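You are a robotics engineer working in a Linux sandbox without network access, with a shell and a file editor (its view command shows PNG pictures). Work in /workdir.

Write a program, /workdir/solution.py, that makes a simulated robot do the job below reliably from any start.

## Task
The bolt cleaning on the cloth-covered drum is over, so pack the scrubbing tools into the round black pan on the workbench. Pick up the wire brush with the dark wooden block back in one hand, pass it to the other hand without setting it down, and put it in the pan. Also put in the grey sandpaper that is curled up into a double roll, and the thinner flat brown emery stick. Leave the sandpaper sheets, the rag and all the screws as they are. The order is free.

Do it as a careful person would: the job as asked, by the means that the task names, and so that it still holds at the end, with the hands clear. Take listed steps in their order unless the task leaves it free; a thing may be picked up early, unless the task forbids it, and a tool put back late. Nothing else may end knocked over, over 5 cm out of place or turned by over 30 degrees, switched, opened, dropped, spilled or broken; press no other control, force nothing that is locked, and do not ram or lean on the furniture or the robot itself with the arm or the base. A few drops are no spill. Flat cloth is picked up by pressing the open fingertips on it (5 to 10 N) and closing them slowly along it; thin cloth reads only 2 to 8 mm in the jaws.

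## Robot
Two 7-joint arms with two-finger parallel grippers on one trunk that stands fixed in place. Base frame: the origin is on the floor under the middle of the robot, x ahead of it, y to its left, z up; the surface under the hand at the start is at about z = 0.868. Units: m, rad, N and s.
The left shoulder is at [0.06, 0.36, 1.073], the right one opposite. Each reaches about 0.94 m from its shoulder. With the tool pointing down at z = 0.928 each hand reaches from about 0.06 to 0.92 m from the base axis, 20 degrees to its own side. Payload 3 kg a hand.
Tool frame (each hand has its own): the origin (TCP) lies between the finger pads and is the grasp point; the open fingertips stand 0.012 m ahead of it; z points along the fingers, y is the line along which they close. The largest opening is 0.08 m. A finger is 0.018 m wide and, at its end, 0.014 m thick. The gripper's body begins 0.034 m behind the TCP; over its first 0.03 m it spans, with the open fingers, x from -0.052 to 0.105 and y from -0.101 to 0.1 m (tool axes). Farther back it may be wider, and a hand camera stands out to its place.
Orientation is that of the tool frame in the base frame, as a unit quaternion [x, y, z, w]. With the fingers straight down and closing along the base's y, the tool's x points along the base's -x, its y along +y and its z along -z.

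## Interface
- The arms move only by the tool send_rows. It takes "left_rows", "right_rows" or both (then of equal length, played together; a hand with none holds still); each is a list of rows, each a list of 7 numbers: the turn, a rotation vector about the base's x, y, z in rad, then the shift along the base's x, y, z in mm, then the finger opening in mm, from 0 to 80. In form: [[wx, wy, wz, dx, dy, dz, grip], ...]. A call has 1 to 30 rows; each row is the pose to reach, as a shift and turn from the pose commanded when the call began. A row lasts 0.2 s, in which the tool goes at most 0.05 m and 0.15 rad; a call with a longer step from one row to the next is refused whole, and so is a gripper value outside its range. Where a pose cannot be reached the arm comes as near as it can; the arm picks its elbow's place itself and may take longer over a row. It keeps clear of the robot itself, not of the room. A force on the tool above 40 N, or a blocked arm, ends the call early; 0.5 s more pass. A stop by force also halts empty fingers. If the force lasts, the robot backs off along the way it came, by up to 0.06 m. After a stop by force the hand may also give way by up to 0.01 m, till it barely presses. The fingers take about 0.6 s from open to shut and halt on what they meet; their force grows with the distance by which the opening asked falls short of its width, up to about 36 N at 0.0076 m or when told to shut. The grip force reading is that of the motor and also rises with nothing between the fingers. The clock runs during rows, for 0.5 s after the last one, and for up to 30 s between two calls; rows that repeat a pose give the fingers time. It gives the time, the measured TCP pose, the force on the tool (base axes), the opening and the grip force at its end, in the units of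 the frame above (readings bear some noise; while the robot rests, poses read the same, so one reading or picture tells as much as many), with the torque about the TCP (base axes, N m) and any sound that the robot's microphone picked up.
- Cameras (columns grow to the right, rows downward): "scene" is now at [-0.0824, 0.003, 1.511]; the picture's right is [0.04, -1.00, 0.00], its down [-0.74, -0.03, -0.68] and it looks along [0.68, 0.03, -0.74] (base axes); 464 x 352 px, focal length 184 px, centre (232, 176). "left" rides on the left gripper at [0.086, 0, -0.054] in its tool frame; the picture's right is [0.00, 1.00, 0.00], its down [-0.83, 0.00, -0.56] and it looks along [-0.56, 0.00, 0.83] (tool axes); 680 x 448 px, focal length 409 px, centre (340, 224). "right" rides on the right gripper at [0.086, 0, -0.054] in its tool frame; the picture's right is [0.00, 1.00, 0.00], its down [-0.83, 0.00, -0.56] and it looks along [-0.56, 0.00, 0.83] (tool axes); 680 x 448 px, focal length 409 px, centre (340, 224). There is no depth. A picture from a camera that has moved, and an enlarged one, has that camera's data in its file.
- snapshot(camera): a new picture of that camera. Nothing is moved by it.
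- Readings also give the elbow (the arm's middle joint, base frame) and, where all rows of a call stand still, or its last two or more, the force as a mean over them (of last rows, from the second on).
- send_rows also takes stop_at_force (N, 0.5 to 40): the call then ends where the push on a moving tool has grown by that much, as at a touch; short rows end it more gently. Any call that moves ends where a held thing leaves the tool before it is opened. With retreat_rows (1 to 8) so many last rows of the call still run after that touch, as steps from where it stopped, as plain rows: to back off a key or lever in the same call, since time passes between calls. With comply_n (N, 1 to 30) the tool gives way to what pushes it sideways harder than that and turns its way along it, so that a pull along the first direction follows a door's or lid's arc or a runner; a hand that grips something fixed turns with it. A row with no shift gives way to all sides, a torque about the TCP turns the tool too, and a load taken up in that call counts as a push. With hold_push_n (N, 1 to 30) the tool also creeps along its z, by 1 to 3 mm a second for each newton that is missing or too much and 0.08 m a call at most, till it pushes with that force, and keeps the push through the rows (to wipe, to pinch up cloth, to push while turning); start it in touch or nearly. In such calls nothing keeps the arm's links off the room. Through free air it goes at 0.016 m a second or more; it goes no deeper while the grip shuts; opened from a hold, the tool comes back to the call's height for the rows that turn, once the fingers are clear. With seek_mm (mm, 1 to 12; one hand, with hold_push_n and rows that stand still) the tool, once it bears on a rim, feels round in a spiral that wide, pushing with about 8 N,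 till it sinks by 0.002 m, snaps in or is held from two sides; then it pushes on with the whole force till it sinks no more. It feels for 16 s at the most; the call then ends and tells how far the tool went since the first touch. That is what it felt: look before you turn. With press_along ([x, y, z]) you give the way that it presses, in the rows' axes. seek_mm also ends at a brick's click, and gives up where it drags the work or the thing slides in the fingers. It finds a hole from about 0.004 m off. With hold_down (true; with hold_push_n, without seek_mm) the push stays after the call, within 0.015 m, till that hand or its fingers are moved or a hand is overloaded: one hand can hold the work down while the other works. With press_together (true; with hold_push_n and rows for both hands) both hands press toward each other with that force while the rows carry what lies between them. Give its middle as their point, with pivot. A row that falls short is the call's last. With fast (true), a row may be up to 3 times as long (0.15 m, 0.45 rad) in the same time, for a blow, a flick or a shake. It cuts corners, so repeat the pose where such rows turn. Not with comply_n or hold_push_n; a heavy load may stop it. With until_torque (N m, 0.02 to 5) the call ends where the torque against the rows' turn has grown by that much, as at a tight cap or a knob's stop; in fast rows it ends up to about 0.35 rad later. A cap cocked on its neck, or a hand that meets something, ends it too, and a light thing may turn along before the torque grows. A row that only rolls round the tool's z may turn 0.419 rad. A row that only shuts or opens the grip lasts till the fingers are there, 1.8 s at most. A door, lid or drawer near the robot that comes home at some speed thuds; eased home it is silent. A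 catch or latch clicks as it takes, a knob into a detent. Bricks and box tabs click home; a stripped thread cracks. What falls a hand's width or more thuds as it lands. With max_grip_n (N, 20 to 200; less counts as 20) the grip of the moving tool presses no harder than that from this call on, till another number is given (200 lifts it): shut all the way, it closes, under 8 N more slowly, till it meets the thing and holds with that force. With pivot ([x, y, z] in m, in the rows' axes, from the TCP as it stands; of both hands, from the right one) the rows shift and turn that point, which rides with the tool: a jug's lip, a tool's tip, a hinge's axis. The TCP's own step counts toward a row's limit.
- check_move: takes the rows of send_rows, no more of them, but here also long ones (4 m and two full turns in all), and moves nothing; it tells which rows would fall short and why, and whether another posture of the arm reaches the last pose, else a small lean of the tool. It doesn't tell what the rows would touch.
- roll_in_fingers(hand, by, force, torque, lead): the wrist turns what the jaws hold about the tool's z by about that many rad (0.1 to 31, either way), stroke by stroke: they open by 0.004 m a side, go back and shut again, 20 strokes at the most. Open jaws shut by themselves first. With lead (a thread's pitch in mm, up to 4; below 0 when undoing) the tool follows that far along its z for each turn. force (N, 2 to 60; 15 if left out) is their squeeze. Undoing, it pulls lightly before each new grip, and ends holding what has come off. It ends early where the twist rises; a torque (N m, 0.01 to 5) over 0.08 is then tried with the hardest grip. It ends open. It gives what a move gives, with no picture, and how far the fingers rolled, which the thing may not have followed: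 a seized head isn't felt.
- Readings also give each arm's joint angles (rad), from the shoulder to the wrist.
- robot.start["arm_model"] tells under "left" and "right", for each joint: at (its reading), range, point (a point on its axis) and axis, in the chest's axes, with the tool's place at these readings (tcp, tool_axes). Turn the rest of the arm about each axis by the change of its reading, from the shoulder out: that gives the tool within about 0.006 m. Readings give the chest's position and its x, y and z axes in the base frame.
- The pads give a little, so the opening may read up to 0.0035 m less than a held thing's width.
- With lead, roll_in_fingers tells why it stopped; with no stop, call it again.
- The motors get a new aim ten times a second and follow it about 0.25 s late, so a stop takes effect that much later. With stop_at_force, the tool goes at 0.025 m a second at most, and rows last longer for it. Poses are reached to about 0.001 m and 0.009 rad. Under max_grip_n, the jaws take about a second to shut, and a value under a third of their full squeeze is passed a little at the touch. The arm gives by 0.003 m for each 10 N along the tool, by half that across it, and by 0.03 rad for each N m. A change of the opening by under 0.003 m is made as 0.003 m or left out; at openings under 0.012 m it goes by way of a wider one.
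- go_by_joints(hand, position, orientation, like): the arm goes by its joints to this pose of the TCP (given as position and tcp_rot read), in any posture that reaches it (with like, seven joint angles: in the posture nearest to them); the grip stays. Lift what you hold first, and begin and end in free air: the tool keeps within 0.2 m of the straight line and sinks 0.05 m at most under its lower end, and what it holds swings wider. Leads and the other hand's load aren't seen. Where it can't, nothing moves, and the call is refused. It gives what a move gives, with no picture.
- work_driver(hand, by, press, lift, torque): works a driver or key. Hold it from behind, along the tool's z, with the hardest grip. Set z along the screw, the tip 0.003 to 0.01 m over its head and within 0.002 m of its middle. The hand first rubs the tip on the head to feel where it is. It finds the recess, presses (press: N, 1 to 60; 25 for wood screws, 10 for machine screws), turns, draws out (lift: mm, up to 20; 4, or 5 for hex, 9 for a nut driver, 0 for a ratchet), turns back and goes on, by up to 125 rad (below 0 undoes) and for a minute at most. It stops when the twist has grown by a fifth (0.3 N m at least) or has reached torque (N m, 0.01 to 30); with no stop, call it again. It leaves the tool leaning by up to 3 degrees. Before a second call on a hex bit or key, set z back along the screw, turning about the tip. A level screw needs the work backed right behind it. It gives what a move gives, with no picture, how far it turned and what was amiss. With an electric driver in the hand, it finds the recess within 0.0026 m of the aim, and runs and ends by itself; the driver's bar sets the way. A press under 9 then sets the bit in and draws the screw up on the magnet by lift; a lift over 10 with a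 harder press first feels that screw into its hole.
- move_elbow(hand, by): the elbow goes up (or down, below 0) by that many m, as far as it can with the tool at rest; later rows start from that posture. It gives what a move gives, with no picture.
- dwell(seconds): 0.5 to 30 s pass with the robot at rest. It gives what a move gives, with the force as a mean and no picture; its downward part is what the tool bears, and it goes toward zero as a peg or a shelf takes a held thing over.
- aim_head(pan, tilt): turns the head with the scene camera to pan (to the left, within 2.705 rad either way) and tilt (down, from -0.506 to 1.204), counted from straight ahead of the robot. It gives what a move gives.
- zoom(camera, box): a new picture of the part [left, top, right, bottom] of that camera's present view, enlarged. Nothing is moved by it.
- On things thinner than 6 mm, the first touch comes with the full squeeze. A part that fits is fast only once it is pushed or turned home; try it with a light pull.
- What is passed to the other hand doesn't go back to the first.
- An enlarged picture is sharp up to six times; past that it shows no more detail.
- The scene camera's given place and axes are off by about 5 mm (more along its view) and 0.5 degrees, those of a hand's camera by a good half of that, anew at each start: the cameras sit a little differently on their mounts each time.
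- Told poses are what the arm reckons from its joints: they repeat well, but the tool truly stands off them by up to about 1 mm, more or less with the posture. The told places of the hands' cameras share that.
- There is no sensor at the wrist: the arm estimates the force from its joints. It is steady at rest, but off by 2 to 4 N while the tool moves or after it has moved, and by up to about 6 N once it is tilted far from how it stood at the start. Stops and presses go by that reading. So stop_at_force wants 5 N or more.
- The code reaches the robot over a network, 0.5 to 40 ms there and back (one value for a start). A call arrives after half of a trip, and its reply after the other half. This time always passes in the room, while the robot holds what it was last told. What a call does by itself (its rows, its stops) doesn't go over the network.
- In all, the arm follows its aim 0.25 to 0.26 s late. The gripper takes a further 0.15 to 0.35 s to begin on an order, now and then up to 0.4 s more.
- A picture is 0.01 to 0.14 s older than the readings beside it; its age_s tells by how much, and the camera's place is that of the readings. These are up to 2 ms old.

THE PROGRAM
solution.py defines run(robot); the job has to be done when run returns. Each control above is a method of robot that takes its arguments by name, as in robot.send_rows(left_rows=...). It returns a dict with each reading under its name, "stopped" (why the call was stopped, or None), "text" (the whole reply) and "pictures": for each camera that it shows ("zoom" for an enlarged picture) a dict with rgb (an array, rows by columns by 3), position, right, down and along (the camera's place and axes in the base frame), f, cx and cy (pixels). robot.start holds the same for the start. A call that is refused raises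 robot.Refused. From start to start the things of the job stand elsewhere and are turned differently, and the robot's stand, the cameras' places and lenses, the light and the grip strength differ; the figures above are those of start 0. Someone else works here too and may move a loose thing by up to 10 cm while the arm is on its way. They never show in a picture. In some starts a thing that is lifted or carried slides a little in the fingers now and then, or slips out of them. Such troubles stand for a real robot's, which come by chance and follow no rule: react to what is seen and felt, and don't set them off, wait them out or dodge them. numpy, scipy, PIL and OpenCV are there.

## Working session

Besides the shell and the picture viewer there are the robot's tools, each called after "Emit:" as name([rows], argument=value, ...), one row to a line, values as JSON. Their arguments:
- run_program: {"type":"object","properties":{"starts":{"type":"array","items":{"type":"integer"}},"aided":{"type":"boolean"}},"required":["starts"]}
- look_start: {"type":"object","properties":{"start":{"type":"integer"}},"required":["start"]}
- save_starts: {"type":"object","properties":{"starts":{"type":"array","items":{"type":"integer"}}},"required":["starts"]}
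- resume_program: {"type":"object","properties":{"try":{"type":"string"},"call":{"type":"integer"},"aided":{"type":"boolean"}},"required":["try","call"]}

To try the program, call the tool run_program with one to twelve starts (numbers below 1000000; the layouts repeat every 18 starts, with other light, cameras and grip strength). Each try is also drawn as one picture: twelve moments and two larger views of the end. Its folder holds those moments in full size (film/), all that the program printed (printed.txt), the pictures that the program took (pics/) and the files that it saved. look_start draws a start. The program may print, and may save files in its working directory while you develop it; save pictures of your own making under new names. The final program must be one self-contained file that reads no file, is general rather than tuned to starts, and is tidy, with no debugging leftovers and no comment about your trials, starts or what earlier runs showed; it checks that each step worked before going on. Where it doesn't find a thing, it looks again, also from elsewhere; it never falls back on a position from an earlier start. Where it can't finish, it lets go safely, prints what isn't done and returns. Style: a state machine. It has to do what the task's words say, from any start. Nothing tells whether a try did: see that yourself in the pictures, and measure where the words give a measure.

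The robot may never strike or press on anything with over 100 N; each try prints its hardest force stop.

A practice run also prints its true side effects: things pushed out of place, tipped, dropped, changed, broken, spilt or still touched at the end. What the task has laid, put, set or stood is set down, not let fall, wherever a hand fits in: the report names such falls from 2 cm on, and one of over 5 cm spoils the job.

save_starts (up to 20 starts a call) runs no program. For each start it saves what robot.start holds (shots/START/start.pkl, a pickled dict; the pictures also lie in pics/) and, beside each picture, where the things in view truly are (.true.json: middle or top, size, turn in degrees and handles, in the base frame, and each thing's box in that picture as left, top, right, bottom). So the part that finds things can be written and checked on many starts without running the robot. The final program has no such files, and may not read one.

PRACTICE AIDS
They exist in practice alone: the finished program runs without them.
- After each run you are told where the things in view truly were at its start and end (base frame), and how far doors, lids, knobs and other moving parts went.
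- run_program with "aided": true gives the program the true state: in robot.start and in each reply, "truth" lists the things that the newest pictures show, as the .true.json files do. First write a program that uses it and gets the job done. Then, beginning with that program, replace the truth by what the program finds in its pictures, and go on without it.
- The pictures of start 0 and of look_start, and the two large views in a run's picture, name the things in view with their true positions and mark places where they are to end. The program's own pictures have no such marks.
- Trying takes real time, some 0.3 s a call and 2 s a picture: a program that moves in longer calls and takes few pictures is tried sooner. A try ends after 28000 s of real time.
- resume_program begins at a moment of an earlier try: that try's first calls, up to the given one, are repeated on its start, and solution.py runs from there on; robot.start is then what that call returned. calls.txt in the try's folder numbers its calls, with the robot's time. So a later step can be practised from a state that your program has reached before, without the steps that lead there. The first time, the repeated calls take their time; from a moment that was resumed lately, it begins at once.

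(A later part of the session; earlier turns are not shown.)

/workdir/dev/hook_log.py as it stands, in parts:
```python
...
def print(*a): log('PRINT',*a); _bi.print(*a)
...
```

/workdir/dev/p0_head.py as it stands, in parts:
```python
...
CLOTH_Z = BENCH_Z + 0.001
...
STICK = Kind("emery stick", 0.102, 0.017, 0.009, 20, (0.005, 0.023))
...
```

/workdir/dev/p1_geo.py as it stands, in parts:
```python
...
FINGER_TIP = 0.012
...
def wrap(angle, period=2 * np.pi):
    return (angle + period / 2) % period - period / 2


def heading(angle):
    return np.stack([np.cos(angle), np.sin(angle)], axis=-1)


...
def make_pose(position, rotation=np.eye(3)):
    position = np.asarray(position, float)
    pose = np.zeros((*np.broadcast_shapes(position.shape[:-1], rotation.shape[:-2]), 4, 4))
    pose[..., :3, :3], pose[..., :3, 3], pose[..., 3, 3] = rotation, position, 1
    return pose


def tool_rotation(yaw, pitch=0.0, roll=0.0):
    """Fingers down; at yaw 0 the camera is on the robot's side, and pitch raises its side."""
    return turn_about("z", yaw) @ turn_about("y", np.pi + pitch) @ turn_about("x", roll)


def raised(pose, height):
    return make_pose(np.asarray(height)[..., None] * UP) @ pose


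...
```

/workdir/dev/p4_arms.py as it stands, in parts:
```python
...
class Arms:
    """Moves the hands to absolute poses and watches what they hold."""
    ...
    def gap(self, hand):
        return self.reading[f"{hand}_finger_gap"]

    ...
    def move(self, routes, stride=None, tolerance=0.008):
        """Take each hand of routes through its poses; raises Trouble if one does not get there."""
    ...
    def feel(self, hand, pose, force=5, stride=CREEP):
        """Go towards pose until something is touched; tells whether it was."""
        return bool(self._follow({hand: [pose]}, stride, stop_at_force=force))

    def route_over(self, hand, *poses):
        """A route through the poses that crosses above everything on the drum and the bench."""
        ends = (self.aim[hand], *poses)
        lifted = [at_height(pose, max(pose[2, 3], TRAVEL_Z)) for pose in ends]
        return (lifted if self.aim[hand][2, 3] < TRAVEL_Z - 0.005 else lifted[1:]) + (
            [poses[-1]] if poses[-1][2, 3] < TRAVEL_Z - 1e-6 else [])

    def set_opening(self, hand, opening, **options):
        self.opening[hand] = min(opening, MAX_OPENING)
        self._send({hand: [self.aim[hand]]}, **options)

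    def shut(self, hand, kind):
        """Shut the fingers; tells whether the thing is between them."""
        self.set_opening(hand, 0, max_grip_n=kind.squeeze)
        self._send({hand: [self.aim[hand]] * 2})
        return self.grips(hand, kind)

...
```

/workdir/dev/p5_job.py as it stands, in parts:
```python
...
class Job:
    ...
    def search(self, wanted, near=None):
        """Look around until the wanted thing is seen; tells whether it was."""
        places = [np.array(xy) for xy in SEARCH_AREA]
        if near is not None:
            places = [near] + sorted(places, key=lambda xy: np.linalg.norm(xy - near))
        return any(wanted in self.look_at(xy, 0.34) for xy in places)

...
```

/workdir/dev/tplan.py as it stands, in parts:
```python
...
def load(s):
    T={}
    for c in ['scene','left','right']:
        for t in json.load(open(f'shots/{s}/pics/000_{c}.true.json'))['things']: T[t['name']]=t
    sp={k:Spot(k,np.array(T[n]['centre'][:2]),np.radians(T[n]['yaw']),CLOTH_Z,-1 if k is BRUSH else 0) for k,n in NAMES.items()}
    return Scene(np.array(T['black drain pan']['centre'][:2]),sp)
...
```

```bash
cd /workdir && ls runs/005_start0 runs/005_start0/film && cut -c1-220 runs/005_start0/log.txt | head -90
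```

```text
runs/005_start0:
calls.txt
film
film.png
log.txt
pics
printed.txt
solution.py
v01_SURVEY_l.pkl
v01_SURVEY_l.png
v02_SURVEY_r.pkl
v02_SURVEY_r.png
v03_APPROACH_l.pkl
v03_APPROACH_l.png
v04_APPROACH_l.pkl
v04_APPROACH_l.png
v05_CARRY_l.pkl
v05_CARRY_l.png
v06_INSPECT_l.pkl
v06_INSPECT_l.png
v07_APPROACH_l.pkl
v07_APPROACH_l.png
v08_APPROACH_l.pkl
v08_APPROACH_l.png
v09_CARRY_l.pkl
v09_CARRY_l.png
v10_CARRY_l.pkl
v10_CARRY_l.png
v11_CARRY_l.pkl
v11_CARRY_l.png
v12_INSPECT_l.pkl
v12_INSPECT_l.png
v13_APPROACH_r.pkl
v13_APPROACH_r.png
v14_APPROACH_r.pkl
v14_APPROACH_r.png
v15_PASS_l.pkl
v15_PASS_l.png
v16_PASS_r.pkl
v16_PASS_r.png
v17_CARRY_l.pkl
v17_CARRY_l.png
v18_INSPECT_l.pkl
v18_INSPECT_l.png

runs/005_start0/film:
00_0s.png
01_15s.png
02_27s.png
03_40s.png
04_53s.png
05_64s.png
06_69s.png
07_80s.png
08_93s.png
09_107s.png
10_122s.png
11_131s.png
STATE SURVEY None
  #1 PIC v01_SURVEY_l
  #2 PIC v02_SURVEY_r
STATE CHOOSE None
STATE APPROACH sandpaper roll
  #3 t3.0 r n9 [0.4202, -0.5003, 1.1374] q [-0.1, -0.6, -0.3, 2.4, -0.1, 1.3, -0.2] F [0.1, 0.9, 1.9] gap 0.0799 0.0 
  #4 t9.3 l n29 [0.488, 0.0042, 1.0392] q [0.5, -0.1, 0.3, 2.4, -0.6, 0.5, -2.0] F [-1.5, -0.6, -0.4] gap 0.0799 0.1 
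  #5 PIC v03_APPROACH_l
  #6 t11.6 l n6 [0.5385, 0.0014, 0.9442] q [0.4, 0.3, 0.2, 2.0, -0.1, 0.8, -2.5] F [-0.1, 0.5, 0.9] gap 0.045 0.1 
  #7 PIC v04_APPROACH_l
STATE GRASP sandpaper roll
   grasp left [0.538 0.002 0.884] along -0 pitch -0 sign -1 open 45 cost 4.3
  #8 t12.4 l n1 [0.5375, 0.0023, 0.9293] q [0.4, 0.3, 0.2, 2.0, -0.1, 0.8, -2.5] F [0.0, 2.2, 1.4] gap 0.045 0.0 
  #9 t14.8 l n9 [0.5378, 0.002, 0.8878] q [0.4, 0.4, 0.2, 2.0, -0.1, 0.7, -2.5] F [0.6, 1.8, -0.4] gap 0.045 0.0 
  #10 t15.7 l n2 [0.5377, 0.002, 0.8839] q [0.4, 0.4, 0.2, 2.0, -0.1, 0.7, -2.5] F [1.3, 0.6, 0.3] gap 0.045 0.1 
  #11 t17.9 l n1 [0.5377, 0.002, 0.8838] q [0.4, 0.4, 0.2, 2.0, -0.1, 0.7, -2.5] F [1.2, 0.5, 0.2] gap 0.0221 18.3 
  #12 t18.8 l n2 [0.5377, 0.002, 0.8838] q [0.4, 0.4, 0.2, 2.0, -0.1, 0.7, -2.5] F [1.5, 0.6, 0.2] gap 0.0221 17.9 
  #13 t20.2 l n4 [0.5387, 0.0024, 0.9831] q [0.4, 0.2, 0.3, 2.0, -0.1, 0.9, -2.5] F [0.6, -1.0, 0.9] gap 0.0221 17.8 
      inhand left [ 0. -1. -0.] tilt 0
STATE CARRY sandpaper roll
  #14 t23.2 l n11 [0.7624, 0.1307, 0.9929] q [0.1, 0.7, 0.2, 1.3, 0.1, 1.2, -3.1] F [1.2, -0.5, 2.1] gap 0.022 18.2 
      inhand left [-0. -0. -1.] tilt 11
  #15 PIC v05_CARRY_l
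STATE SET_DOWN sandpaper roll
   placing [0.7633 0.1307 0.8918] roll 11 gap 2 cost 4.3
  #16 t24.4 l n3 [0.7637, 0.131, 0.9522] q [0.1, 0.7, 0.2, 1.3, 0.1, 1.1, -3.1] F [-0.1, 0.5, 0.9] gap 0.022 18.2 
      inhand left [-0. -0. -0.] tilt 11
  #17 t27.2 l n11 [0.7633, 0.1307, 0.9001] q [0.1, 0.8, 0.2, 1.4, 0.0, 1.0, -3.2] F [0.4, 1.9, 1.9] gap 0.022 17.9 
      inhand left [-0. -0. -0.] tilt 11
  #18 t29.1 l n7 [0.7637, 0.1307, 0.8885] q [0.1, 0.8, 0.2, 1.4, 0.0, 1.0, -3.2] F [2.2, 2.2, 4.2] gap 0.022 18.0 
      inhand left [-1. -0.  0.] tilt 11
  #19 t30.3 l n1 [0.7641, 0.1313, 0.8896] q [0.1, 0.8, 0.2, 1.4, 0.0, 1.0, -3.2] F [2.0, 1.3, 5.6] gap 0.036 0.0 
   MOVED black drain pan [0.775, 0.176, 0.901] -111.0 -> [0.778, 0.181, 0.901] -112.0 tilt 0
   MOVED curled sandpaper roll [0.763, 0.13, 0.882] 166.0 -> [0.765, 0.135, 0.881] 165.0 tilt 1
  #20 t31.6 l n4 [0.7629, 0.1301, 0.9816] q [0.1, 0.7, 0.2, 1.3, 0.1, 1.1, -3.1] F [1.1, 2.2, 1.0] gap 0.036 0.1 
STATE INSPECT sandpaper roll
  #21 t33.2 l n5 [0.7262, 0.1879, 1.0585] q [0.1, 0.2, 0.1, 2.0, -0.1, 0.4, -3.1] F [-0.9, 1.1, -0.4] gap 0.0799 0.1 
  #22 PIC v06_INSPECT_l
STATE CHOOSE sandpaper roll
STATE APPROACH emery stick
  #23 t40.1 l n30 [0.7192, 0.0846, 1.0435] q [0.4, 0.6, -0.1, 1.4, 0.4, 1.3, -0.0] F [1.2, -0.1, 1.5] gap 0.0799 0.0 
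  #24 t42.6 l n10 [0.7168, 0.0492, 1.0396] q [0.4, 0.8, -0.2, 1.0, 0.6, 1.6, 1.1] F [1.1, 0.1, 1.2] gap 0.0799 0.1 
  #25 PIC v07_APPROACH_l
  #26 t45.8 l n7 [0.6848, 0.0112, 0.944] q [0.7, 0.7, -0.3, 1.4, 0.3, 1.2, 0.9] F [0.6, 1.0, 0.7] gap 0.0522 0.0 
  #27 PIC v08_APPROACH_l
STATE GRASP emery stick
   grasp left [0.685  0.011  0.8839] along -0 pitch 8 sign 1 open 53 cost 6.2
  #28 t46.6 l n1 [0.685, 0.0109, 0.9289] q [0.7, 0.7, -0.3, 1.4, 0.3, 1.1, 0.9] F [2.2, 0.7, 1.9] gap 0.0522 0.1 
  #29 t48.9 l n9 [0.6851, 0.0116, 0.888] q [0.7, 0.8, -0.3, 1.4, 0.4, 1.1, 0.9] F [-0.1, 1.5, 0.5] gap 0.0522 0.0 
  #30 t50.1 l n3 [0.6855, 0.0108, 0.8833] q [0.7, 0.8, -0.3, 1.4, 0.4, 1.1, 0.9] F [0.5, 0.4, -0.2] gap 0.0522 0.1 
  #31 t52.8 l n1 [0.6844, 0.0105, 0.884] q [0.7, 0.8, -0.3, 1.4, 0.4, 1.1, 0.9] F [-1.3, -0.8, 3.2] gap 0.0157 20.8 
   MOVED rolled emery stick [0.685, 0.011, 0.874] 176.0 -> [0.674, 0.004, 0.874] -144.0 tilt 0
  #32 t53.8 l n2 [0.6844, 0.0105, 0.884] q [0.7, 0.8, -0.3, 1.4, 0.4, 1.1, 0.9] F [-1.5, -0.7, 2.9] gap 0.0157 21.5 
  #33 t55.1 l n4 [0.6858, 0.0111, 0.9829] q [0.7, 0.7, -0.3, 1.3, 0.3, 1.2, 1.0] F [-0.1, -2.5, 0.3] gap 0.0157 21.3 
   MOVED wire brush [0.696, -0.099, 0.893] 3.0 -> [0.688, -0.121, 0.9] -4.0 tilt 64
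      inhand left [13.  1.  1.] tilt 0
STATE CARRY emery stick
  #34 t57.9 l n10 [0.7878, 0.2285, 0.9929] q [0.4, 0.7, -0.3, 1.2, 0.0, 1.2, -0.1] F [0.2, -1.1, 1.1] gap 0.0157 21.4 
   MOVED wire brush [0.688, -0.121, 0.9] -4.0 -> [0.772, 0.037, 0.903] -9.0 tilt 83
   MOVED black drain pan [0.776, 0.18, 0.901] -113.0 -> [0.801, 0.217, 0.901] -115.0 tilt 0
   MOVED curled sandpaper roll [0.763, 0.134, 0.881] 165.0 -> [0.785, 0.172, 0.881] 162.0 tilt 0
      inhand left [13.  0.  1.] tilt 13
  #35 PIC v09_CARRY_l
  #36 t59.2 l n2 [0.8147, 0.2648, 0.9931] q [0.4, 0.8, -0.3, 1.1, 0.0, 1.2, -0.2] F [-1.4, -2.0, 0.8] gap 0.0157 20.9 
   MOVED wire brush [0.772, 0.037, 0.903] -9.0 -> [0.804, 0.04, 0.901] -7.0 tilt 75
   MOVED black drain pan [0.801, 0.217, 0.901] -115.0 -> [0.805, 0.225, 0.901] -115.0 tilt 0
   MOVED curled sandpaper roll [0.785, 0.172, 0.881] 162.0 -> [0.79, 0.181, 0.881] 162.0 tilt 0
      inhand left [13.  0.  1.] tilt 13
  #37 PIC v10_CARRY_l
  #38 t60.2 l n1 [0.8187, 0.2723, 0.9928] q [0.3, 0.8, -0.3, 1.1, 0.0, 1.2, -0.2] F [-1.8, -1.6, -0.4] gap 0.0157 20.8 
   MOVED wire brush [0.804, 0.041, 0.901] -7.0 -> [0.806, 0.038, 0.903] -6.0 tilt 70
   MOVED black drain pan [0.805, 0.225, 0.901] -115.0 -> [0.807, 0.228, 0.901] -115.0 tilt 0
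      inhand left [13.  1.  1.] tilt 13
  #39 PIC v11_CARRY_l
STATE SET_DOWN emery stick
   placing [0.8212 0.276  0.8943] roll 11 gap 0 cost 2.7
  #40 t61.5 l n3 [0.8217, 0.2768, 0.9546] q [0.3, 0.8, -0.3, 1.1, 0.0, 1.2, -0.2] F [-0.7, 0.5, 0.5] gap 0.0157 21.4 
      TEXT ['heard: thud, thud, thud']
      inhand left [13.  0.  1.] tilt 13
  #41 t64.2 l n11 [0.8209, 0.2753, 0.9024] q [0.3, 0.9, -0.3, 1.2, 0.0, 1.1, -0.2] F [0.2, -0.7, 1.6] gap 0.0157 21.1 
      inhand left [12.  0.  1.] tilt 13
  #42 t66.0 l n6 [0.8215, 0.2761, 0.8938] q [0.3, 0.9, -0.3, 1.2, 0.0, 1.1, -0.2] F [-1.2, -1.8, 3.3] gap 0.0157 21.0 
      inhand left [13.  0.  1.] tilt 13
  #43 t67.9 l n1 [0.8211, 0.2754, 0.8943] q [0.3, 0.9, -0.3, 1.2, 0.0, 1.1, -0.2] F [-0.9, 1.1, 1.9] gap 0.0297 0.4 
   MOVED wire brush [0.806, 0.039, 0.902] -6.0 -> [0.805, 0.047, 0.899] -6.0 tilt 90
   MOVED rolled emery stick [0.811, 0.282, 0.883] 160.0 -> [0.819, 0.279, 0.892] 133.0 tilt 33
  #44 t69.3 l n4 [0.8216, 0.2766, 0.9816] q [0.3, 0.8, -0.3, 1.1, 0.0, 1.2, -0.2] F [0.7, 0.3, -1.0] gap 0.0297 0.1 
   MOVED wire brush [0.805, 0.047, 0.899] -6.0 -> [0.805, 0.05, 0.898] -6.0 tilt 96
   MOVED rolled emery stick [0.819, 0.279, 0.892] 133.0 -> [0.821, 0.279, 0.977] 122.0 tilt 68
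STATE INSPECT emery stick
```

```bash
cd /workdir && grep -n -A40 'STATE PASS' runs/005_start8/log.txt | cut -c1-260 | head -70; grep -h -E 'MOVED|TEXT' runs/00[45]*/log.txt | cut -c1-170 | sort | uniq -c | sort -rn | head -70
```

```text
88:STATE PASS wire brush
89-  #52 t77.5 l n24 [0.5102, 0.0578, 1.0631] q [2.0, -1.2, -1.4, 2.5, 1.4, 0.2, -1.1] F [2.3, -0.5, 1.5] gap 0.08 0.1 
90-  #52 t77.5 r n24 [0.5787, -0.1236, 1.0763] q [0.0, 0.1, 0.4, 2.0, -0.0, 1.1, 0.3] F [-2.1, 0.0, -4.7] gap 0.0517 42.6 
91-      inhand right [-0. -0.  0.] tilt 87
92-  #53 PIC v13_PASS_l
93-  #54 t80.7 l n13 [0.6143, -0.0053, 1.0625] q [2.4, -1.1, -1.8, 2.0, 0.9, 0.7, -0.6] F [2.2, -0.2, 1.3] gap 0.08 0.1 
94-  #54 t80.7 r n13 [0.581, -0.1358, 1.0635] q [-0.2, 0.3, 0.3, 2.1, 1.4, 1.6, -0.8] F [0.0, 2.0, -3.0] gap 0.0517 40.9 
95-      inhand right [-1. -1.  0.] tilt 177
96-  #55 t81.8 l n3 [0.6094, -0.0653, 1.0627] q [2.5, -1.1, -1.8, 1.9, 0.9, 0.6, -0.6] F [0.8, 2.0, 0.6] gap 0.08 0.1 
97-      inhand right [-0. -1.  1.] tilt 177
98-  #56 t83.9 l n8 [0.6059, -0.1048, 1.0631] q [2.6, -1.1, -1.8, 1.8, 1.0, 0.5, -0.6] F [2.0, 0.2, 1.0] gap 0.08 0.1 
99-      inhand right [-0. -1.  1.] tilt 177
100-  #57 t85.5 l n1 [0.606, -0.1046, 1.0627] q [2.6, -1.1, -1.8, 1.9, 1.0, 0.5, -0.6] F [2.0, 0.5, 0.7] gap 0.0517 41.9 
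101-      inhand right [-0. -1.  1.] tilt 177
102-  #58 t86.4 l n2 [0.606, -0.1046, 1.0628] q [2.6, -1.1, -1.8, 1.9, 1.0, 0.5, -0.6] F [2.1, 0.3, 0.7] gap 0.0517 42.1 
103-      inhand right [-0. -1.  1.] tilt 177
104-  #59 t88.0 r n1 [0.5812, -0.1358, 1.064] q [-0.2, 0.3, 0.3, 2.1, 1.4, 1.6, -0.8] F [0.0, 2.7, -4.9] gap 0.08 0.0 
105-      inhand left [-0. -1. -0.] tilt 177
106-  #60 t90.1 r n8 [0.5765, -0.3167, 1.0622] q [-0.5, 0.4, 0.1, 2.0, 1.2, 1.9, -0.8] F [-0.2, 3.3, -1.7] gap 0.08 0.1 
107-      inhand left [-0. -0. -0.] tilt 177
108-  #61 t92.8 l n14 [0.6093, -0.1129, 1.0723] q [2.9, -1.2, -1.6, 1.4, -0.7, 1.2, 1.1] F [0.4, 1.1, 0.2] gap 0.0515 41.9 
109-      TEXT ['left hand out of reach, approached as far as the arm can: row 11 (row 11: joint 1 at its end (1 is at the shoulder); short by 0.003 m and 0.122 rad)']
110-      inhand left [-1. -1.  0.] tilt 120
111-PRINT pass: the left hand fell short by 0.006 m and 0.47 rad
112-STATE RECOVER wire brush
113-STATE CARRY wire brush
114-  #62 t96.3 r n14 [0.4202, -0.5002, 1.1379] q [-0.5, -0.5, 0.1, 2.4, 0.1, 1.3, -0.4] F [0.5, 2.7, -3.5] gap 0.08 0.1 
115-      inhand left [-1. -1. -0.] tilt 119
116-  #63 t97.0 l n28 [0.6117, -0.1104, 1.0713] q [2.9, -1.2, -1.6, 1.4, -0.8, 1.2, 1.1] F [-0.9, -1.6, -0.7] gap 0.0515 41.7 
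117-      TEXT ['left hand out of reach, approached as far as the arm can: row 1 (row 1: joint 1 at its end (1 is at the shoulder); short by 0.002 m and 0.052 rad)']
118-      inhand left [-0. -1.  0.] tilt 119
119-PRINT carry: the left hand fell short by 0.178 m and 2.85 rad
120-STATE RECOVER wire brush
121-STATE CARRY wire brush
122-  #64 t97.7 l n28 [0.6153, -0.1082, 1.0699] q [2.9, -1.2, -1.6, 1.4, -0.8, 1.3, 1.1] F [0.6, 0.1, -0.3] gap 0.0515 41.8 
123-      TEXT ['left hand out of reach, approached as far as the arm can: row 1 (row 1: joint 1 at its end (1 is at the shoulder); short by 0.002 m and 0.052 rad)']
124-      inhand left [-1. -1. -0.] tilt 120
125-PRINT carry: the left hand fell short by 0.173 m and 2.81 rad
126-STATE RECOVER wire brush
127-STATE CARRY wire brush
128-  #65 t98.4 l n27 [0.6183, -0.1049, 1.0685] q [2.9, -1.2, -1.6, 1.4, -0.8, 1.3, 1.0] F [1.6, -0.1, -0.4] gap 0.0515 41.4 
     13       TEXT ['left hand out of reach, approached as far as the arm can: row 1 (row 1: joint 1 at its end (1 is at the shoulder); short by 0.002 m and 0.052 rad)']
      1    MOVED wire brush [0.836, 0.1, 0.903] 163.0 -> [0.835, 0.097, 0.898] 163.0 tilt 83
      1    MOVED wire brush [0.826, 0.023, 0.904] 156.0 -> [0.824, 0.019, 0.899] 155.0 tilt 83
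      1    MOVED wire brush [0.822, 0.101, 0.903] 164.0 -> [0.821, 0.097, 0.9] 164.0 tilt 84
      1    MOVED wire brush [0.806, 0.039, 0.902] -6.0 -> [0.805, 0.047, 0.899] -6.0 tilt 90
      1    MOVED wire brush [0.805, 0.05, 0.898] -6.0 -> [0.804, 0.053, 0.899] -5.0 tilt 104
      1    MOVED wire brush [0.805, 0.047, 0.899] -6.0 -> [0.805, 0.05, 0.898] -6.0 tilt 96
      1    MOVED wire brush [0.804, 0.041, 0.901] -7.0 -> [0.806, 0.038, 0.903] -6.0 tilt 70
      1    MOVED wire brush [0.772, 0.037, 0.903] -9.0 -> [0.804, 0.04, 0.901] -7.0 tilt 75
      1    MOVED wire brush [0.766, 0.093, 0.905] -15.0 -> [0.767, 0.097, 0.9] -16.0 tilt 83
      1    MOVED wire brush [0.699, -0.117, 0.893] 2.0 -> [0.697, -0.147, 0.893] -19.0 tilt 86
      1    MOVED wire brush [0.696, -0.099, 0.893] 3.0 -> [0.688, -0.121, 0.9] -4.0 tilt 64
      1    MOVED wire brush [0.688, -0.121, 0.9] -4.0 -> [0.772, 0.037, 0.903] -9.0 tilt 83
      1    MOVED rolled emery stick [0.893, 0.109, 0.89] 165.0 -> [0.893, 0.107, 0.877] 166.0 tilt 11
      1    MOVED rolled emery stick [0.829, 0.058, 0.883] 159.0 -> [0.827, 0.058, 0.877] 160.0 tilt 0
      1    MOVED rolled emery stick [0.821, 0.279, 0.977] 122.0 -> [0.804, 0.26, 0.879] 119.0 tilt 5
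      1    MOVED rolled emery stick [0.819, 0.279, 0.892] 133.0 -> [0.821, 0.279, 0.977] 122.0 tilt 68
      1    MOVED rolled emery stick [0.813, 0.054, 0.881] 168.0 -> [0.813, 0.053, 0.877] 167.0 tilt 0
      1    MOVED rolled emery stick [0.811, 0.282, 0.883] 160.0 -> [0.819, 0.279, 0.892] 133.0 tilt 33
      1    MOVED rolled emery stick [0.81, -0.017, 0.882] 152.0 -> [0.809, -0.017, 0.877] 152.0 tilt 0
      1    MOVED rolled emery stick [0.804, 0.26, 0.879] 120.0 -> [0.806, 0.258, 0.877] 119.0 tilt 3
      1    MOVED rolled emery stick [0.8, 0.199, 0.883] 167.0 -> [0.8, 0.199, 0.877] 167.0 tilt 0
      1    MOVED rolled emery stick [0.785, -0.002, 0.874] -137.0 -> [0.787, 0.0, 0.874] -166.0 tilt 2
      1    MOVED rolled emery stick [0.783, 0.132, 0.884] 158.0 -> [0.782, 0.133, 0.877] 158.0 tilt 0
      1    MOVED rolled emery stick [0.755, 0.135, 0.884] -27.0 -> [0.755, 0.134, 0.877] -27.0 tilt 0
      1    MOVED rolled emery stick [0.742, 0.022, 0.884] -154.0 -> [0.741, 0.022, 0.877] -154.0 tilt 0
      1    MOVED rolled emery stick [0.737, -0.072, 0.874] -176.0 -> [0.734, -0.078, 0.875] 156.0 tilt 1
      1    MOVED rolled emery stick [0.732, -0.119, 0.874] 179.0 -> [0.731, -0.117, 0.878] 150.0 tilt 65
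      1    MOVED rolled emery stick [0.73, 0.063, 0.884] -20.0 -> [0.731, 0.063, 0.877] -19.0 tilt 0
      1    MOVED rolled emery stick [0.718, -0.14, 0.874] 175.0 -> [0.717, -0.157, 0.874] 146.0 tilt 1
      1    MOVED rolled emery stick [0.717, 0.28, 0.883] 172.0 -> [0.717, 0.282, 0.877] 172.0 tilt 0
      1    MOVED rolled emery stick [0.712, -0.137, 0.874] -180.0 -> [0.715, -0.146, 0.874] 151.0 tilt 1
      1    MOVED rolled emery stick [0.697, -0.021, 0.874] -174.0 -> [0.696, -0.021, 0.874] 158.0 tilt 1
      1    MOVED rolled emery stick [0.692, 0.08, 0.882] -20.0 -> [0.692, 0.078, 0.877] -19.0 tilt 0
      1    MOVED rolled emery stick [0.689, -0.006, 0.874] 175.0 -> [0.685, -0.012, 0.875] 146.0 tilt 2
      1    MOVED rolled emery stick [0.685, 0.011, 0.874] 176.0 -> [0.674, 0.004, 0.874] -144.0 tilt 0
      1    MOVED rolled emery stick [0.681, -0.098, 0.874] -176.0 -> [0.678, -0.105, 0.874] 155.0 tilt 1
      1    MOVED rolled emery stick [0.678, -0.093, 0.874] 179.0 -> [0.675, -0.09, 0.875] 150.0 tilt 1
      1    MOVED rolled emery stick [0.667, 0.151, 0.883] 167.0 -> [0.666, 0.15, 0.877] 167.0 tilt 0
      1    MOVED rolled emery stick [0.665, -0.236, 0.874] 176.0 -> [0.662, -0.242, 0.875] 148.0 tilt 2
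      1    MOVED rolled emery stick [0.658, -0.1, 0.874] 179.0 -> [0.654, -0.107, 0.875] 150.0 tilt 1
      1    MOVED rolled emery stick [0.652, -0.101, 0.874] 179.0 -> [0.651, -0.099, 0.875] 149.0 tilt 2
      1    MOVED rolled emery stick [0.641, -0.038, 0.874] -178.0 -> [0.639, -0.036, 0.874] 153.0 tilt 1
      1    MOVED rolled emery stick [0.603, 0.157, 0.882] -15.0 -> [0.603, 0.156, 0.877] -14.0 tilt 0
      1    MOVED curled sandpaper roll [0.868, 0.017, 0.89] 162.0 -> [0.867, 0.019, 0.881] 167.0 tilt 0
      1    MOVED curled sandpaper roll [0.855, 0.155, 0.885] 163.0 -> [0.853, 0.153, 0.881] 163.0 tilt 0
      1    MOVED curled sandpaper roll [0.85, 0.073, 0.89] 159.0 -> [0.846, 0.074, 0.881] 155.0 tilt 0
      1    MOVED curled sandpaper roll [0.838, 0.159, 0.883] -16.0 -> [0.84, 0.154, 0.88] -16.0 tilt 0
      1    MOVED curled sandpaper roll [0.803, 0.223, 0.884] -30.0 -> [0.798, 0.213, 0.877] -28.0 tilt 167
      1    MOVED curled sandpaper roll [0.792, 0.238, 0.882] -13.0 -> [0.803, 0.223, 0.884] -30.0 tilt 113
      1    MOVED curled sandpaper roll [0.785, 0.172, 0.881] 162.0 -> [0.79, 0.181, 0.881] 162.0 tilt 0
      1    MOVED curled sandpaper roll [0.784, -0.076, 0.885] 25.0 -> [0.784, -0.072, 0.882] 23.0 tilt 16
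      1    MOVED curled sandpaper roll [0.775, 0.097, 0.883] -16.0 -> [0.779, 0.1, 0.88] -14.0 tilt 0
      1    MOVED curled sandpaper roll [0.765, 0.167, 0.882] -19.0 -> [0.764, 0.161, 0.883] -18.0 tilt 17
      1    MOVED curled sandpaper roll [0.764, 0.161, 0.883] -18.0 -> [0.765, 0.158, 0.881] -21.0 tilt 0
      1    MOVED curled sandpaper roll [0.763, 0.134, 0.881] 165.0 -> [0.785, 0.172, 0.881] 162.0 tilt 0
      1    MOVED curled sandpaper roll [0.763, 0.13, 0.882] 166.0 -> [0.765, 0.135, 0.881] 165.0 tilt 1
      1    MOVED curled sandpaper roll [0.744, 0.036, 0.882] 158.0 -> [0.745, 0.041, 0.882] 157.0 tilt 13
      1    MOVED curled sandpaper roll [0.726, 0.185, 0.883] -19.0 -> [0.727, 0.179, 0.882] -21.0 tilt 12
      1    MOVED curled sandpaper roll [0.694, 0.183, 0.885] 170.0 -> [0.695, 0.183, 0.881] 168.0 tilt 0
      1    MOVED curled sandpaper roll [0.688, 0.252, 0.883] 167.0 -> [0.686, 0.247, 0.882] 167.0 tilt 10
      1    MOVED curled sandpaper roll [0.68, -0.156, 0.877] 26.0 -> [0.684, -0.155, 0.877] 10.0 tilt 0
      1    MOVED curled sandpaper roll [0.626, 0.262, 0.883] 166.0 -> [0.625, 0.257, 0.882] 165.0 tilt 11
      1    MOVED black drain pan [0.825, 0.113, 0.901] -69.0 -> [0.825, 0.109, 0.901] -69.0 tilt 0
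      1    MOVED black drain pan [0.825, 0.031, 0.901] 156.0 -> [0.828, 0.032, 0.901] 156.0 tilt 0
      1    MOVED black drain pan [0.805, 0.225, 0.901] -115.0 -> [0.807, 0.228, 0.901] -115.0 tilt 0
      1    MOVED black drain pan [0.801, 0.217, 0.901] -115.0 -> [0.805, 0.225, 0.901] -115.0 tilt 0
      1    MOVED black drain pan [0.781, 0.191, 0.901] -166.0 -> [0.78, 0.185, 0.901] -166.0 tilt 0
      1    MOVED black drain pan [0.776, 0.18, 0.901] -113.0 -> [0.801, 0.217, 0.901] -115.0 tilt 0
      1    MOVED black drain pan [0.775, 0.176, 0.901] -111.0 -> [0.778, 0.181, 0.901] -112.0 tilt 0
```

View /workdir/runs/005_start0/film.png

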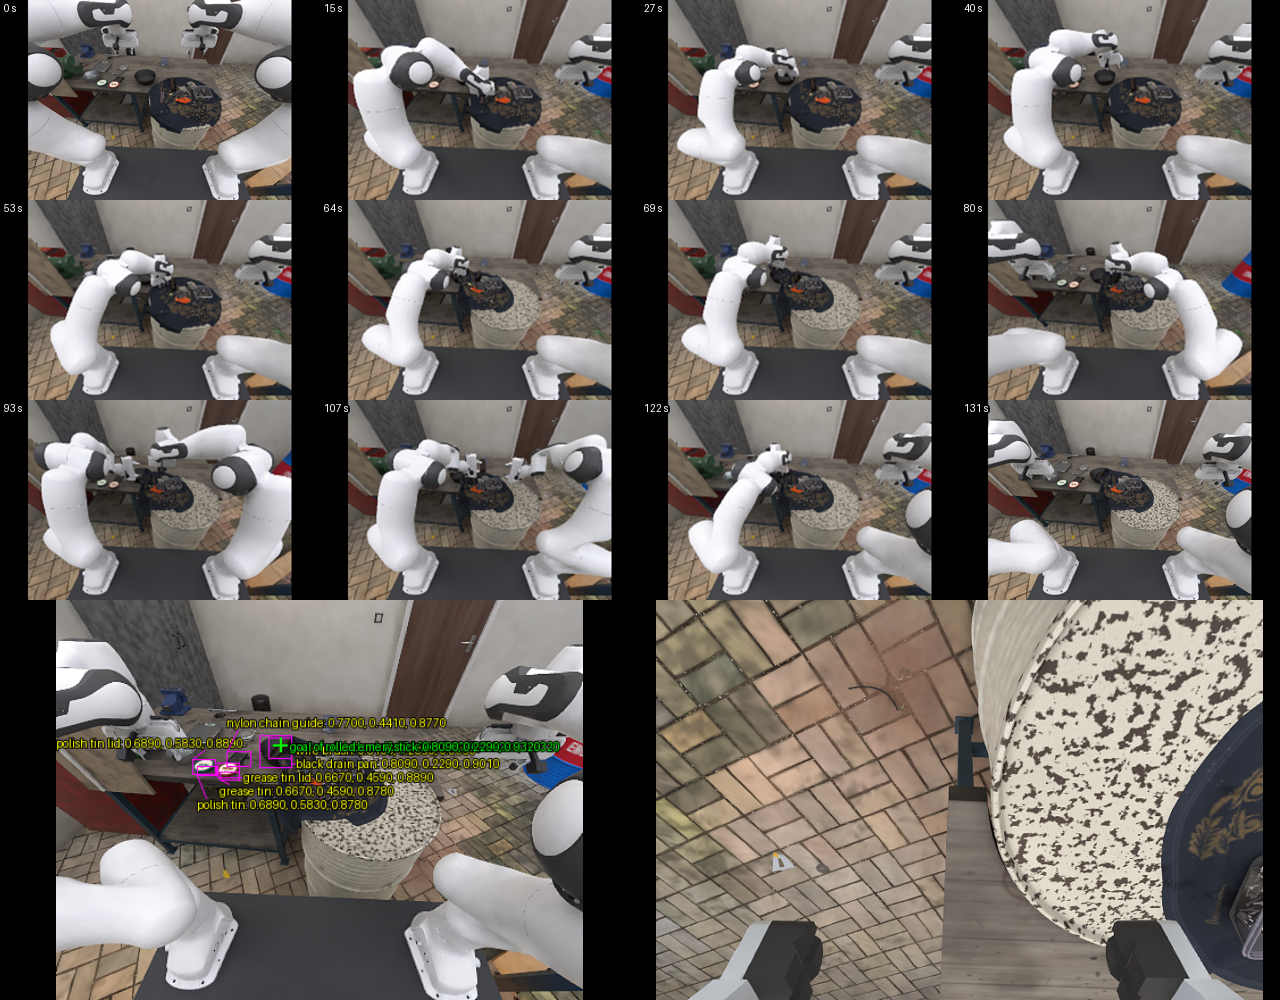

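View /workdir/runs/005_start0/v08_APPROACH_l.png

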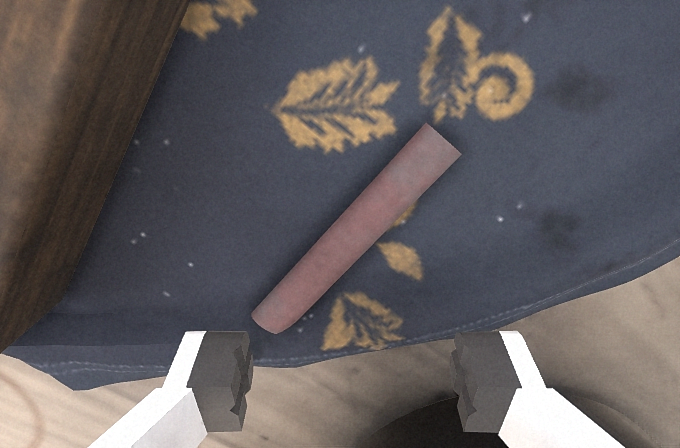

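View /workdir/runs/005_start0/v09_CARRY_l.png

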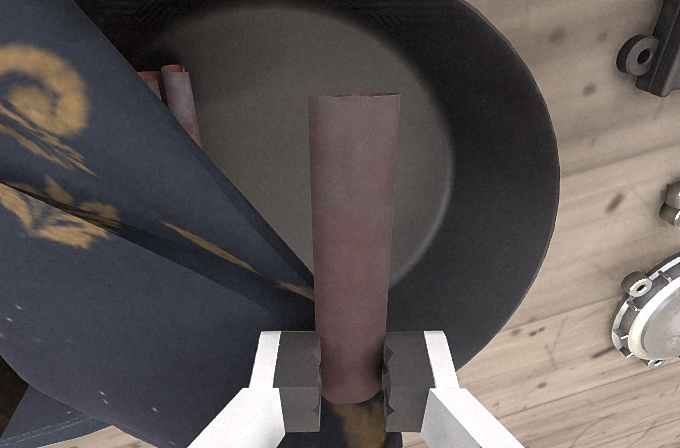

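```bash
cd /workdir && python3 - <<'E'
import pickle,json
d=pickle.load(open('runs/005_start0/v08_APPROACH_l.pkl','rb'))
for t in d['all']: print(t)
T=json.load(open('shots/0/pics/000_scene.true.json'))
print(T.keys())
for t in T['things']: print(t['name'],t.get('centre'),t.get('size'))
E
cat dev/lib0.py; cat runs/005_start0/printed.txt | head -30; grep -h -B1 -A8 'grasp ' runs/00[45]*/log.txt | grep -c grasp
```

```text
{'name': 'wire brush', 'centre': [0.696, -0.099, 0.893], 'size': [0.17, 0.048, 0.051], 'yaw': 2.0, 'tilt': 86, 'foot_top_z': [0.867, 0.918]}
{'name': 'black drain pan', 'centre': [0.776, 0.18, 0.901], 'size': [0.21, 0.205, 0.066], 'yaw': -113.0, 'tilt': 0, 'foot_top_z': [0.868, 0.934]}
{'name': 'curled sandpaper roll', 'centre': [0.763, 0.134, 0.881], 'size': [0.123, 0.031, 0.017], 'yaw': 165.0, 'tilt': 0, 'foot_top_z': [0.872, 0.889]}
{'name': 'rolled emery stick', 'centre': [0.685, 0.011, 0.874], 'size': [0.102, 0.017, 0.009], 'yaw': 176.0, 'tilt': 1, 'foot_top_z': [0.869, 0.878]}
{'name': 'yellow paper scrap', 'centre': [0.584, -0.073, 0.869], 'corners': [[0.57, -0.071, 0.869], [0.587, -0.088, 0.869], [0.6, -0.074, 0.869], [0.578, -0.059, 0.869]], 'top_z': 0.869, 'own_corners': [[0.587, -0.088, 0.869], [0.6, -0.074, 0.869], [0.578, -0.059, 0.869], [0.57, -0.071, 0.869]], 'lies_open': 1.0}
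{'name': 'cast alloy bracket', 'centre': [0.579, -0.105, 0.878], 'size': [0.062, 0.034, 0.018], 'yaw': 145.0, 'tilt': 0, 'foot_top_z': [0.869, 0.887]}
{'name': 'grey polishing rag', 'centre': [0.581, -0.15, 0.881], 'corners': [[0.527, -0.152, 0.878], [0.593, -0.208, 0.871], [0.644, -0.155, 0.874], [0.566, -0.104, 0.9]], 'top_z': 0.909, 'own_corners': [[0.593, -0.208, 0.871], [0.637, -0.134, 0.875], [0.532, -0.129, 0.873], [0.549, -0.187, 0.878]], 'lies_open': 0.99}
{'name': 'worn grey sandpaper', 'centre': [0.632, -0.203, 0.869], 'corners': [[0.567, -0.202, 0.869], [0.576, -0.256, 0.869], [0.705, -0.208, 0.869], [0.682, -0.146, 0.869]], 'top_z': 0.869, 'own_corners': [[0.705, -0.208, 0.869], [0.682, -0.146, 0.869], [0.567, -0.202, 0.869], [0.576, -0.256, 0.869]], 'lies_open': 1.0}
{'name': 'orange fine sandpaper', 'centre': [0.521, -0.163, 0.872], 'corners': [[0.465, -0.166, 0.894], [0.513, -0.245, 0.872], [0.564, -0.196, 0.869], [0.554, -0.113, 0.869]], 'top_z': 0.894, 'own_corners': [[0.564, -0.196, 0.869], [0.554, -0.113, 0.869], [0.491, -0.112, 0.888], [0.513, -0.245, 0.872]], 'lies_open': 1.0}
{'name': 'printed cover cloth', 'centre': [0.535, -0.18, 0.87], 'corners': [[0.287, 0.015, 0.827], [0.36, -0.437, 0.829], [0.787, -0.363, 0.872], [0.686, 0.089, 0.872]], 'top_z': 0.885, 'own_corners': [[0.752, -0.395, 0.868], [0.771, 0.009, 0.869], [0.3, 0.014, 0.825], [0.335, -0.407, 0.834]], 'lies_open': 0.95}
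{'name': 'grey sandpaper strip', 'centre': [0.718, -0.277, 0.869], 'corners': [[0.658, -0.273, 0.869], [0.68, -0.316, 0.869], [0.778, -0.283, 0.874], [0.755, -0.235, 0.869]], 'top_z': 0.874, 'own_corners': [[0.778, -0.283, 0.874], [0.755, -0.235, 0.869], [0.658, -0.273, 0.869], [0.68, -0.316, 0.869]], 'lies_open': 1.0}
{'name': 'tan sandpaper strip', 'centre': [0.728, -0.3, 0.869], 'corners': [[0.686, -0.3, 0.869], [0.697, -0.33, 0.869], [0.766, -0.301, 0.872], [0.761, -0.271, 0.869]], 'top_z': 0.872, 'own_corners': [[0.766, -0.301, 0.872], [0.761, -0.271, 0.869], [0.686, -0.3, 0.869], [0.697, -0.33, 0.869]], 'lies_open': 1.0}
{'name': 'square screw tub', 'centre': [0.576, -0.332, 0.898], 'size': [0.134, 0.134, 0.058], 'yaw': 91.0, 'tilt': 0, 'foot_top_z': [0.869, 0.927]}
{'name': 'long bolt', 'centre': [0.675, -0.326, 0.874], 'size': [0.013, 0.012, 0.046], 'yaw': 22.0, 'tilt': 95, 'foot_top_z': [0.866, 0.882]}
{'name': 'flat washer', 'centre': [1.067, -0.007, 0.879], 'size': [0.014, 0.014, 0.002], 'yaw': -9.0, 'tilt': 24, 'foot_top_z': [0.874, 0.883]}
{'name': 'flat washer', 'centre': [1.07, 0.005, 0.885], 'size': [0.018, 0.018, 0.002], 'yaw': -125.0, 'tilt': 19, 'foot_top_z': [0.88, 0.889]}
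dict_keys(['time_s', 'things'])
wire brush [0.696, -0.099, 0.893] [0.17, 0.048, 0.051]
black drain pan [0.775, 0.176, 0.901] [0.21, 0.205, 0.066]
curled sandpaper roll [0.538, 0.002, 0.877] [0.123, 0.031, 0.017]
rolled emery stick [0.685, 0.011, 0.874] [0.102, 0.017, 0.009]
grey polishing rag [0.581, -0.15, 0.881] None
worn grey sandpaper [0.632, -0.203, 0.869] None
square screw tub [0.576, -0.332, 0.898] [0.134, 0.134, 0.058]
printed cover cloth [0.535, -0.18, 0.87] None
cast alloy bracket [0.579, -0.105, 0.878] [0.062, 0.034, 0.018]
orange fine sandpaper [0.521, -0.163, 0.872] None
long bolt [0.675, -0.326, 0.874] [0.013, 0.012, 0.046]
grey sandpaper strip [0.718, -0.277, 0.869] None
yellow paper scrap [0.584, -0.073, 0.869] None
tan sandpaper strip [0.728, -0.3, 0.869] None
grease tin lid [0.667, 0.459, 0.889] [0.099, 0.098, 0.011]
grease tin [0.667, 0.459, 0.878] [0.092, 0.092, 0.021]
import numpy as np, cv2, pickle, time
from scipy.spatial.transform import Rotation as Rot, Slerp
DOWN=np.diag([-1.,1.,-1.])
def rv(v): return Rot.from_rotvec(v).as_matrix()
def ori(yaw=0,pitch=0,roll=0):
    # pitch>0 raises the camera side
    return rv([0,0,np.radians(yaw)])@DOWN@rv([0,np.radians(pitch),0])@rv([np.radians(roll),0,0])
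class Bot:
    def __init__(s,robot):
        s.r=robot; s.last=robot.start; s.grip={'left':80,'right':80}; s.n=0
    def pose(s,h):
        return np.array(s.last[h+'_position']),Rot.from_quat(s.last[h+'_tcp_rot']).as_matrix()
    def rows(s,h,p,R,n=None,step=0.04,turn=0.13):
        p0,R0=s.pose(h); w=Rot.from_matrix(R@R0.T).as_rotvec(); d=np.array(p)-p0
        if n is None: return max(1,int(np.ceil(max(np.linalg.norm(d)/step,np.linalg.norm(w)/turn))))
        return [[*(w*k/n),*(d*k/n*1000),s.grip[h]] for k in range(1,n+1)]
    def go(s,step=0.04,turn=0.13,extra={},**t):
        n=min(30,max(s.rows(h,*v,step=step,turn=turn) for h,v in t.items()))
        s.last=s.r.send_rows(**{h+'_rows':[[float(x) for x in r] for r in s.rows(h,*v,n=n)] for h,v in t.items()},**extra)
        for h,v in t.items():
            p,R=s.pose(h)
            print(h,'t',s.last['time'],'p',p,'err',np.round((p-v[0])*1000,1),round(np.degrees(Rot.from_matrix(R@v[1].T).magnitude()),1),'F',s.last[h+'_ft_force'],'M',s.last[h+'_moment'],'q',s.last[h+'_joint angles'],'gap',s.last[h+'_finger_gap'],s.last['stopped'])
        return s.last
    def setgrip(s,h,g,**k):
        s.grip[h]=g
        s.last=s.r.send_rows(**{h+'_rows':[[0,0,0,0,0,0,g]]},**k)
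        print('grip',h,g,s.last[h+'_finger_gap'],s.last[h+'_grip_force'],s.last[h+'_ft_force'],s.last['stopped'])
    def snap(s,cam,name,box=None):
        r=s.r.snapshot(camera=cam) if box is None else s.r.zoom(camera=cam,box=box)
        pic=r['pictures'][cam if box is None else 'zoom']
        pickle.dump(dict(pic=pic,state={k:v for k,v in r.items() if k!='pictures'},last={k:v for k,v in s.last.items() if k!='pictures'}),open(name+'.pkl','wb'))
        cv2.imwrite(name+'.png',pic['rgb'][...,::-1])
        return r
not done: []
42
```

```bash
cd /workdir && for d in runs/00[45]*; do echo -n "$d: "; grep -A9 'STATE GRASP emery' $d/log.txt | grep -E 'grasp|#|inhand' | python3 -c "
import sys,re
L=sys.stdin.read().split('\n')
print(L[0].strip()[6:],end=' | ')
for l in L[3:6]:
    m=re.search(r'\[[-\d.]+, [-\d.]+, ([-\d.]+)\] q.*F \[(.*)\] gap ([\d.]+)',l)
    if m: print(m.group(1),m.group(2).split(', ')[2],m.group(3),end=' | ')
print([l.strip() for l in L if 'inhand' in l])
"; done
```

```text
runs/004_start12: left [ 0.732  -0.119   0.8853] along -0 pitch 22 sign -1 open 45 cost 11.8 | 0.885 0.1 0.0448 | 0.8848 -0.3 0.0105 | 0.8848 -0.2 0.0105 | ['inhand left [-0. -1. -5.] tilt 65']
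runs/004_start3: left [ 0.785  -0.001   0.8847] along -0 pitch 15 sign -1 open 45 cost 5.5 | 0.8845 2.3 0.0443 | 0.8839 1.8 0.0158 | 0.8839 1.8 0.0158 | ['inhand left [ 2. -0. -0.] tilt 2']
runs/005_start0: left [0.685  0.011  0.8839] along -0 pitch 8 sign 1 open 53 cost 6.2 | 0.8833 -0.2 0.0522 | 0.884 3.2 0.0157 | 0.884 2.9 0.0157 | []
runs/005_start1: left [ 0.698  -0.137   0.8847] along 15 pitch 15 sign -1 open 45 cost 6.3 | 0.8848 3.5 0.0449 | 0.8847 3.4 0.0158 | 0.8848 3.4 0.0158 | ['inhand left [4. 0. 1.] tilt 1']
runs/005_start10: left [ 0.679  -0.093   0.8839] along 0 pitch 8 sign -1 open 45 cost 4.6 | 0.8843 1.8 0.0448 | 0.8845 0.0 0.0157 | 0.8842 0.3 0.0157 | ['inhand left [-4.  0. -2.] tilt 1']
runs/005_start11: left [ 0.722  -0.073   0.8839] along 15 pitch 8 sign -1 open 45 cost 4.9 | 0.8841 1.6 0.0449 | 0.8841 1.3 0.0157 | 0.8841 1.3 0.0157 | ['inhand left [-2.  0. -2.] tilt 1']
runs/005_start13: left [ 0.653  -0.101   0.8839] along 0 pitch 8 sign -1 open 45 cost 4.6 | 0.8841 1.4 0.0452 | 0.8836 -0.7 0.0158 | 0.8835 -0.7 0.0158 | ['inhand left [-3. -0. -1.] tilt 4']
runs/005_start2: left [ 0.642  -0.038   0.8839] along 0 pitch 8 sign -1 open 45 cost 4.6 | 0.8847 3.9 0.046 | 0.884 0.8 0.0156 | 0.884 0.8 0.0156 | ['inhand left [-3.  1. -1.] tilt 1']
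runs/005_start4: left [ 0.643  -0.0997  0.8839] along 15 pitch 8 sign -1 open 45 cost 4.9 | 0.8839 -0.4 0.0451 | 0.8839 1.7 0.0157 | 0.8839 1.6 0.0157 | ['inhand left [-2.  1. -1.] tilt 1']
runs/005_start5: left [ 0.698  -0.021   0.8839] along 0 pitch 8 sign -1 open 45 cost 4.6 | 0.8841 3.1 0.0448 | 0.884 2.5 0.0157 | 0.884 2.5 0.0157 | ['inhand left [-1.  1. -1.] tilt 1']
runs/005_start6: left [ 0.666  -0.099   0.8839] along 15 pitch 8 sign -1 open 45 cost 5.4 | 0.884 1.3 0.0451 | 0.884 1.2 0.0156 | 0.884 1.2 0.0156 | ['inhand left [-2.  0. -1.] tilt 1']
runs/005_start7: left [ 0.6741 -0.0047  0.8839] along 15 pitch 8 sign -1 open 45 cost 4.9 | 0.8839 1.2 0.0449 | 0.884 1.0 0.0157 | 0.8839 0.9 0.0157 | []
runs/005_start8: right [ 0.65   -0.235   0.8839] along 15 pitch 8 sign -1 open 45 cost 4.9 | 0.8842 -0.3 0.0446 | 0.8841 -0.3 0.0158 | 0.8841 -0.5 0.0158 | ['inhand right [-1. -0. -1.] tilt 1']
runs/005_start9: left [ 0.6881 -0.1374  0.8847] along 30 pitch 15 sign -1 open 45 cost 7.2 | 0.8848 0.1 0.045 | 0.8847 0.1 0.0158 | 0.8847 0.0 0.0158 | ['inhand left [ 4. -0.  2.] tilt 3']
```

```bash
cd /workdir && cat > dev/exp_stick.py <<'E'

import pickle
def run(robot):
    arms=Arms(robot); L=open('log.txt','w')
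    def log(*a): print(*a,file=L,flush=True)
    def truth(rep): return {t['name']:t for t in rep.get('truth',[])}
    T=truth(robot.start); hand='left'
    arms.move({'right':[make_pose([0.42,-0.5,1.138],tool_rotation(0.0))]},tolerance=0.05)
    st=T['rolled emery stick']; home=np.array(st['centre'][:2]); yaw0=wrap(np.radians(st['yaw']),np.pi)
    n=0
    for clear in [6.5,5.5,4.5,3.5,2.5,1.5,0.5,-0.5]:
        st=T['rolled emery stick']; xy=np.array(st['centre'][:2]); yaw=wrap(np.radians(st['yaw']),np.pi)
        R=tool_rotation(yaw,0.0,np.radians(4))
        if R[2,1]>0: R=tool_rotation(yaw,0.0,np.radians(-4))
        p=np.array([*xy,CLOTH_Z+clear/1000])-R[:,2]*FINGER_TIP
        p[:2]-=0.02*heading(yaw)
        pose=make_pose(p,R)
        arms.opening[hand]=0.033
        if n==0: arms.move({hand:arms.route_over(hand,raised(pose,0.03))})
        else: arms.move({hand:[raised(pose,0.01)]})
        touch=arms.feel(hand,pose,force=7)
        r=arms.reading; a=(r[hand+'_position'][2],r[hand+'_ft_force'][2])
        ok=arms.shut(hand,STICK); r=arms.reading; b=(r[hand+'_position'][2],r[hand+'_ft_force'][2],r[hand+'_finger_gap'])
        arms.move({hand:[raised(pose,0.03)]},stride=0.01)
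        rep=robot.snapshot(camera=hand); n+=1; T.update(truth(rep))
        cv2.imwrite(f'lift{n}.png',rep['pictures'][hand]['rgb'][...,::-1])
        s=T['rolled emery stick']; c=T['printed cover cloth']
        log(clear,'plan z %.4f'%p[2],touch,a,b,'| lifted gap',arms.gap(hand),'stick',s['centre'],s['yaw'],s['tilt'],'cloth',c['centre'],c['top_z'],'brush',T['wire brush']['centre'])
        arms.move({hand:[raised(pose,0.0005)]},stride=0.01)
        arms.set_opening(hand,0.033)
        arms.move({hand:[raised(pose,0.01)]}); T.update(truth(arms.reading))
    arms.move({hand:[raised(pose,0.1)]})
E
cat dev/p0_head.py dev/p1_geo.py dev/p3_plan.py dev/p4_arms.py dev/exp_stick.py > solution.py; python3 -m py_compile solution.py
```

```text
(no output)
```

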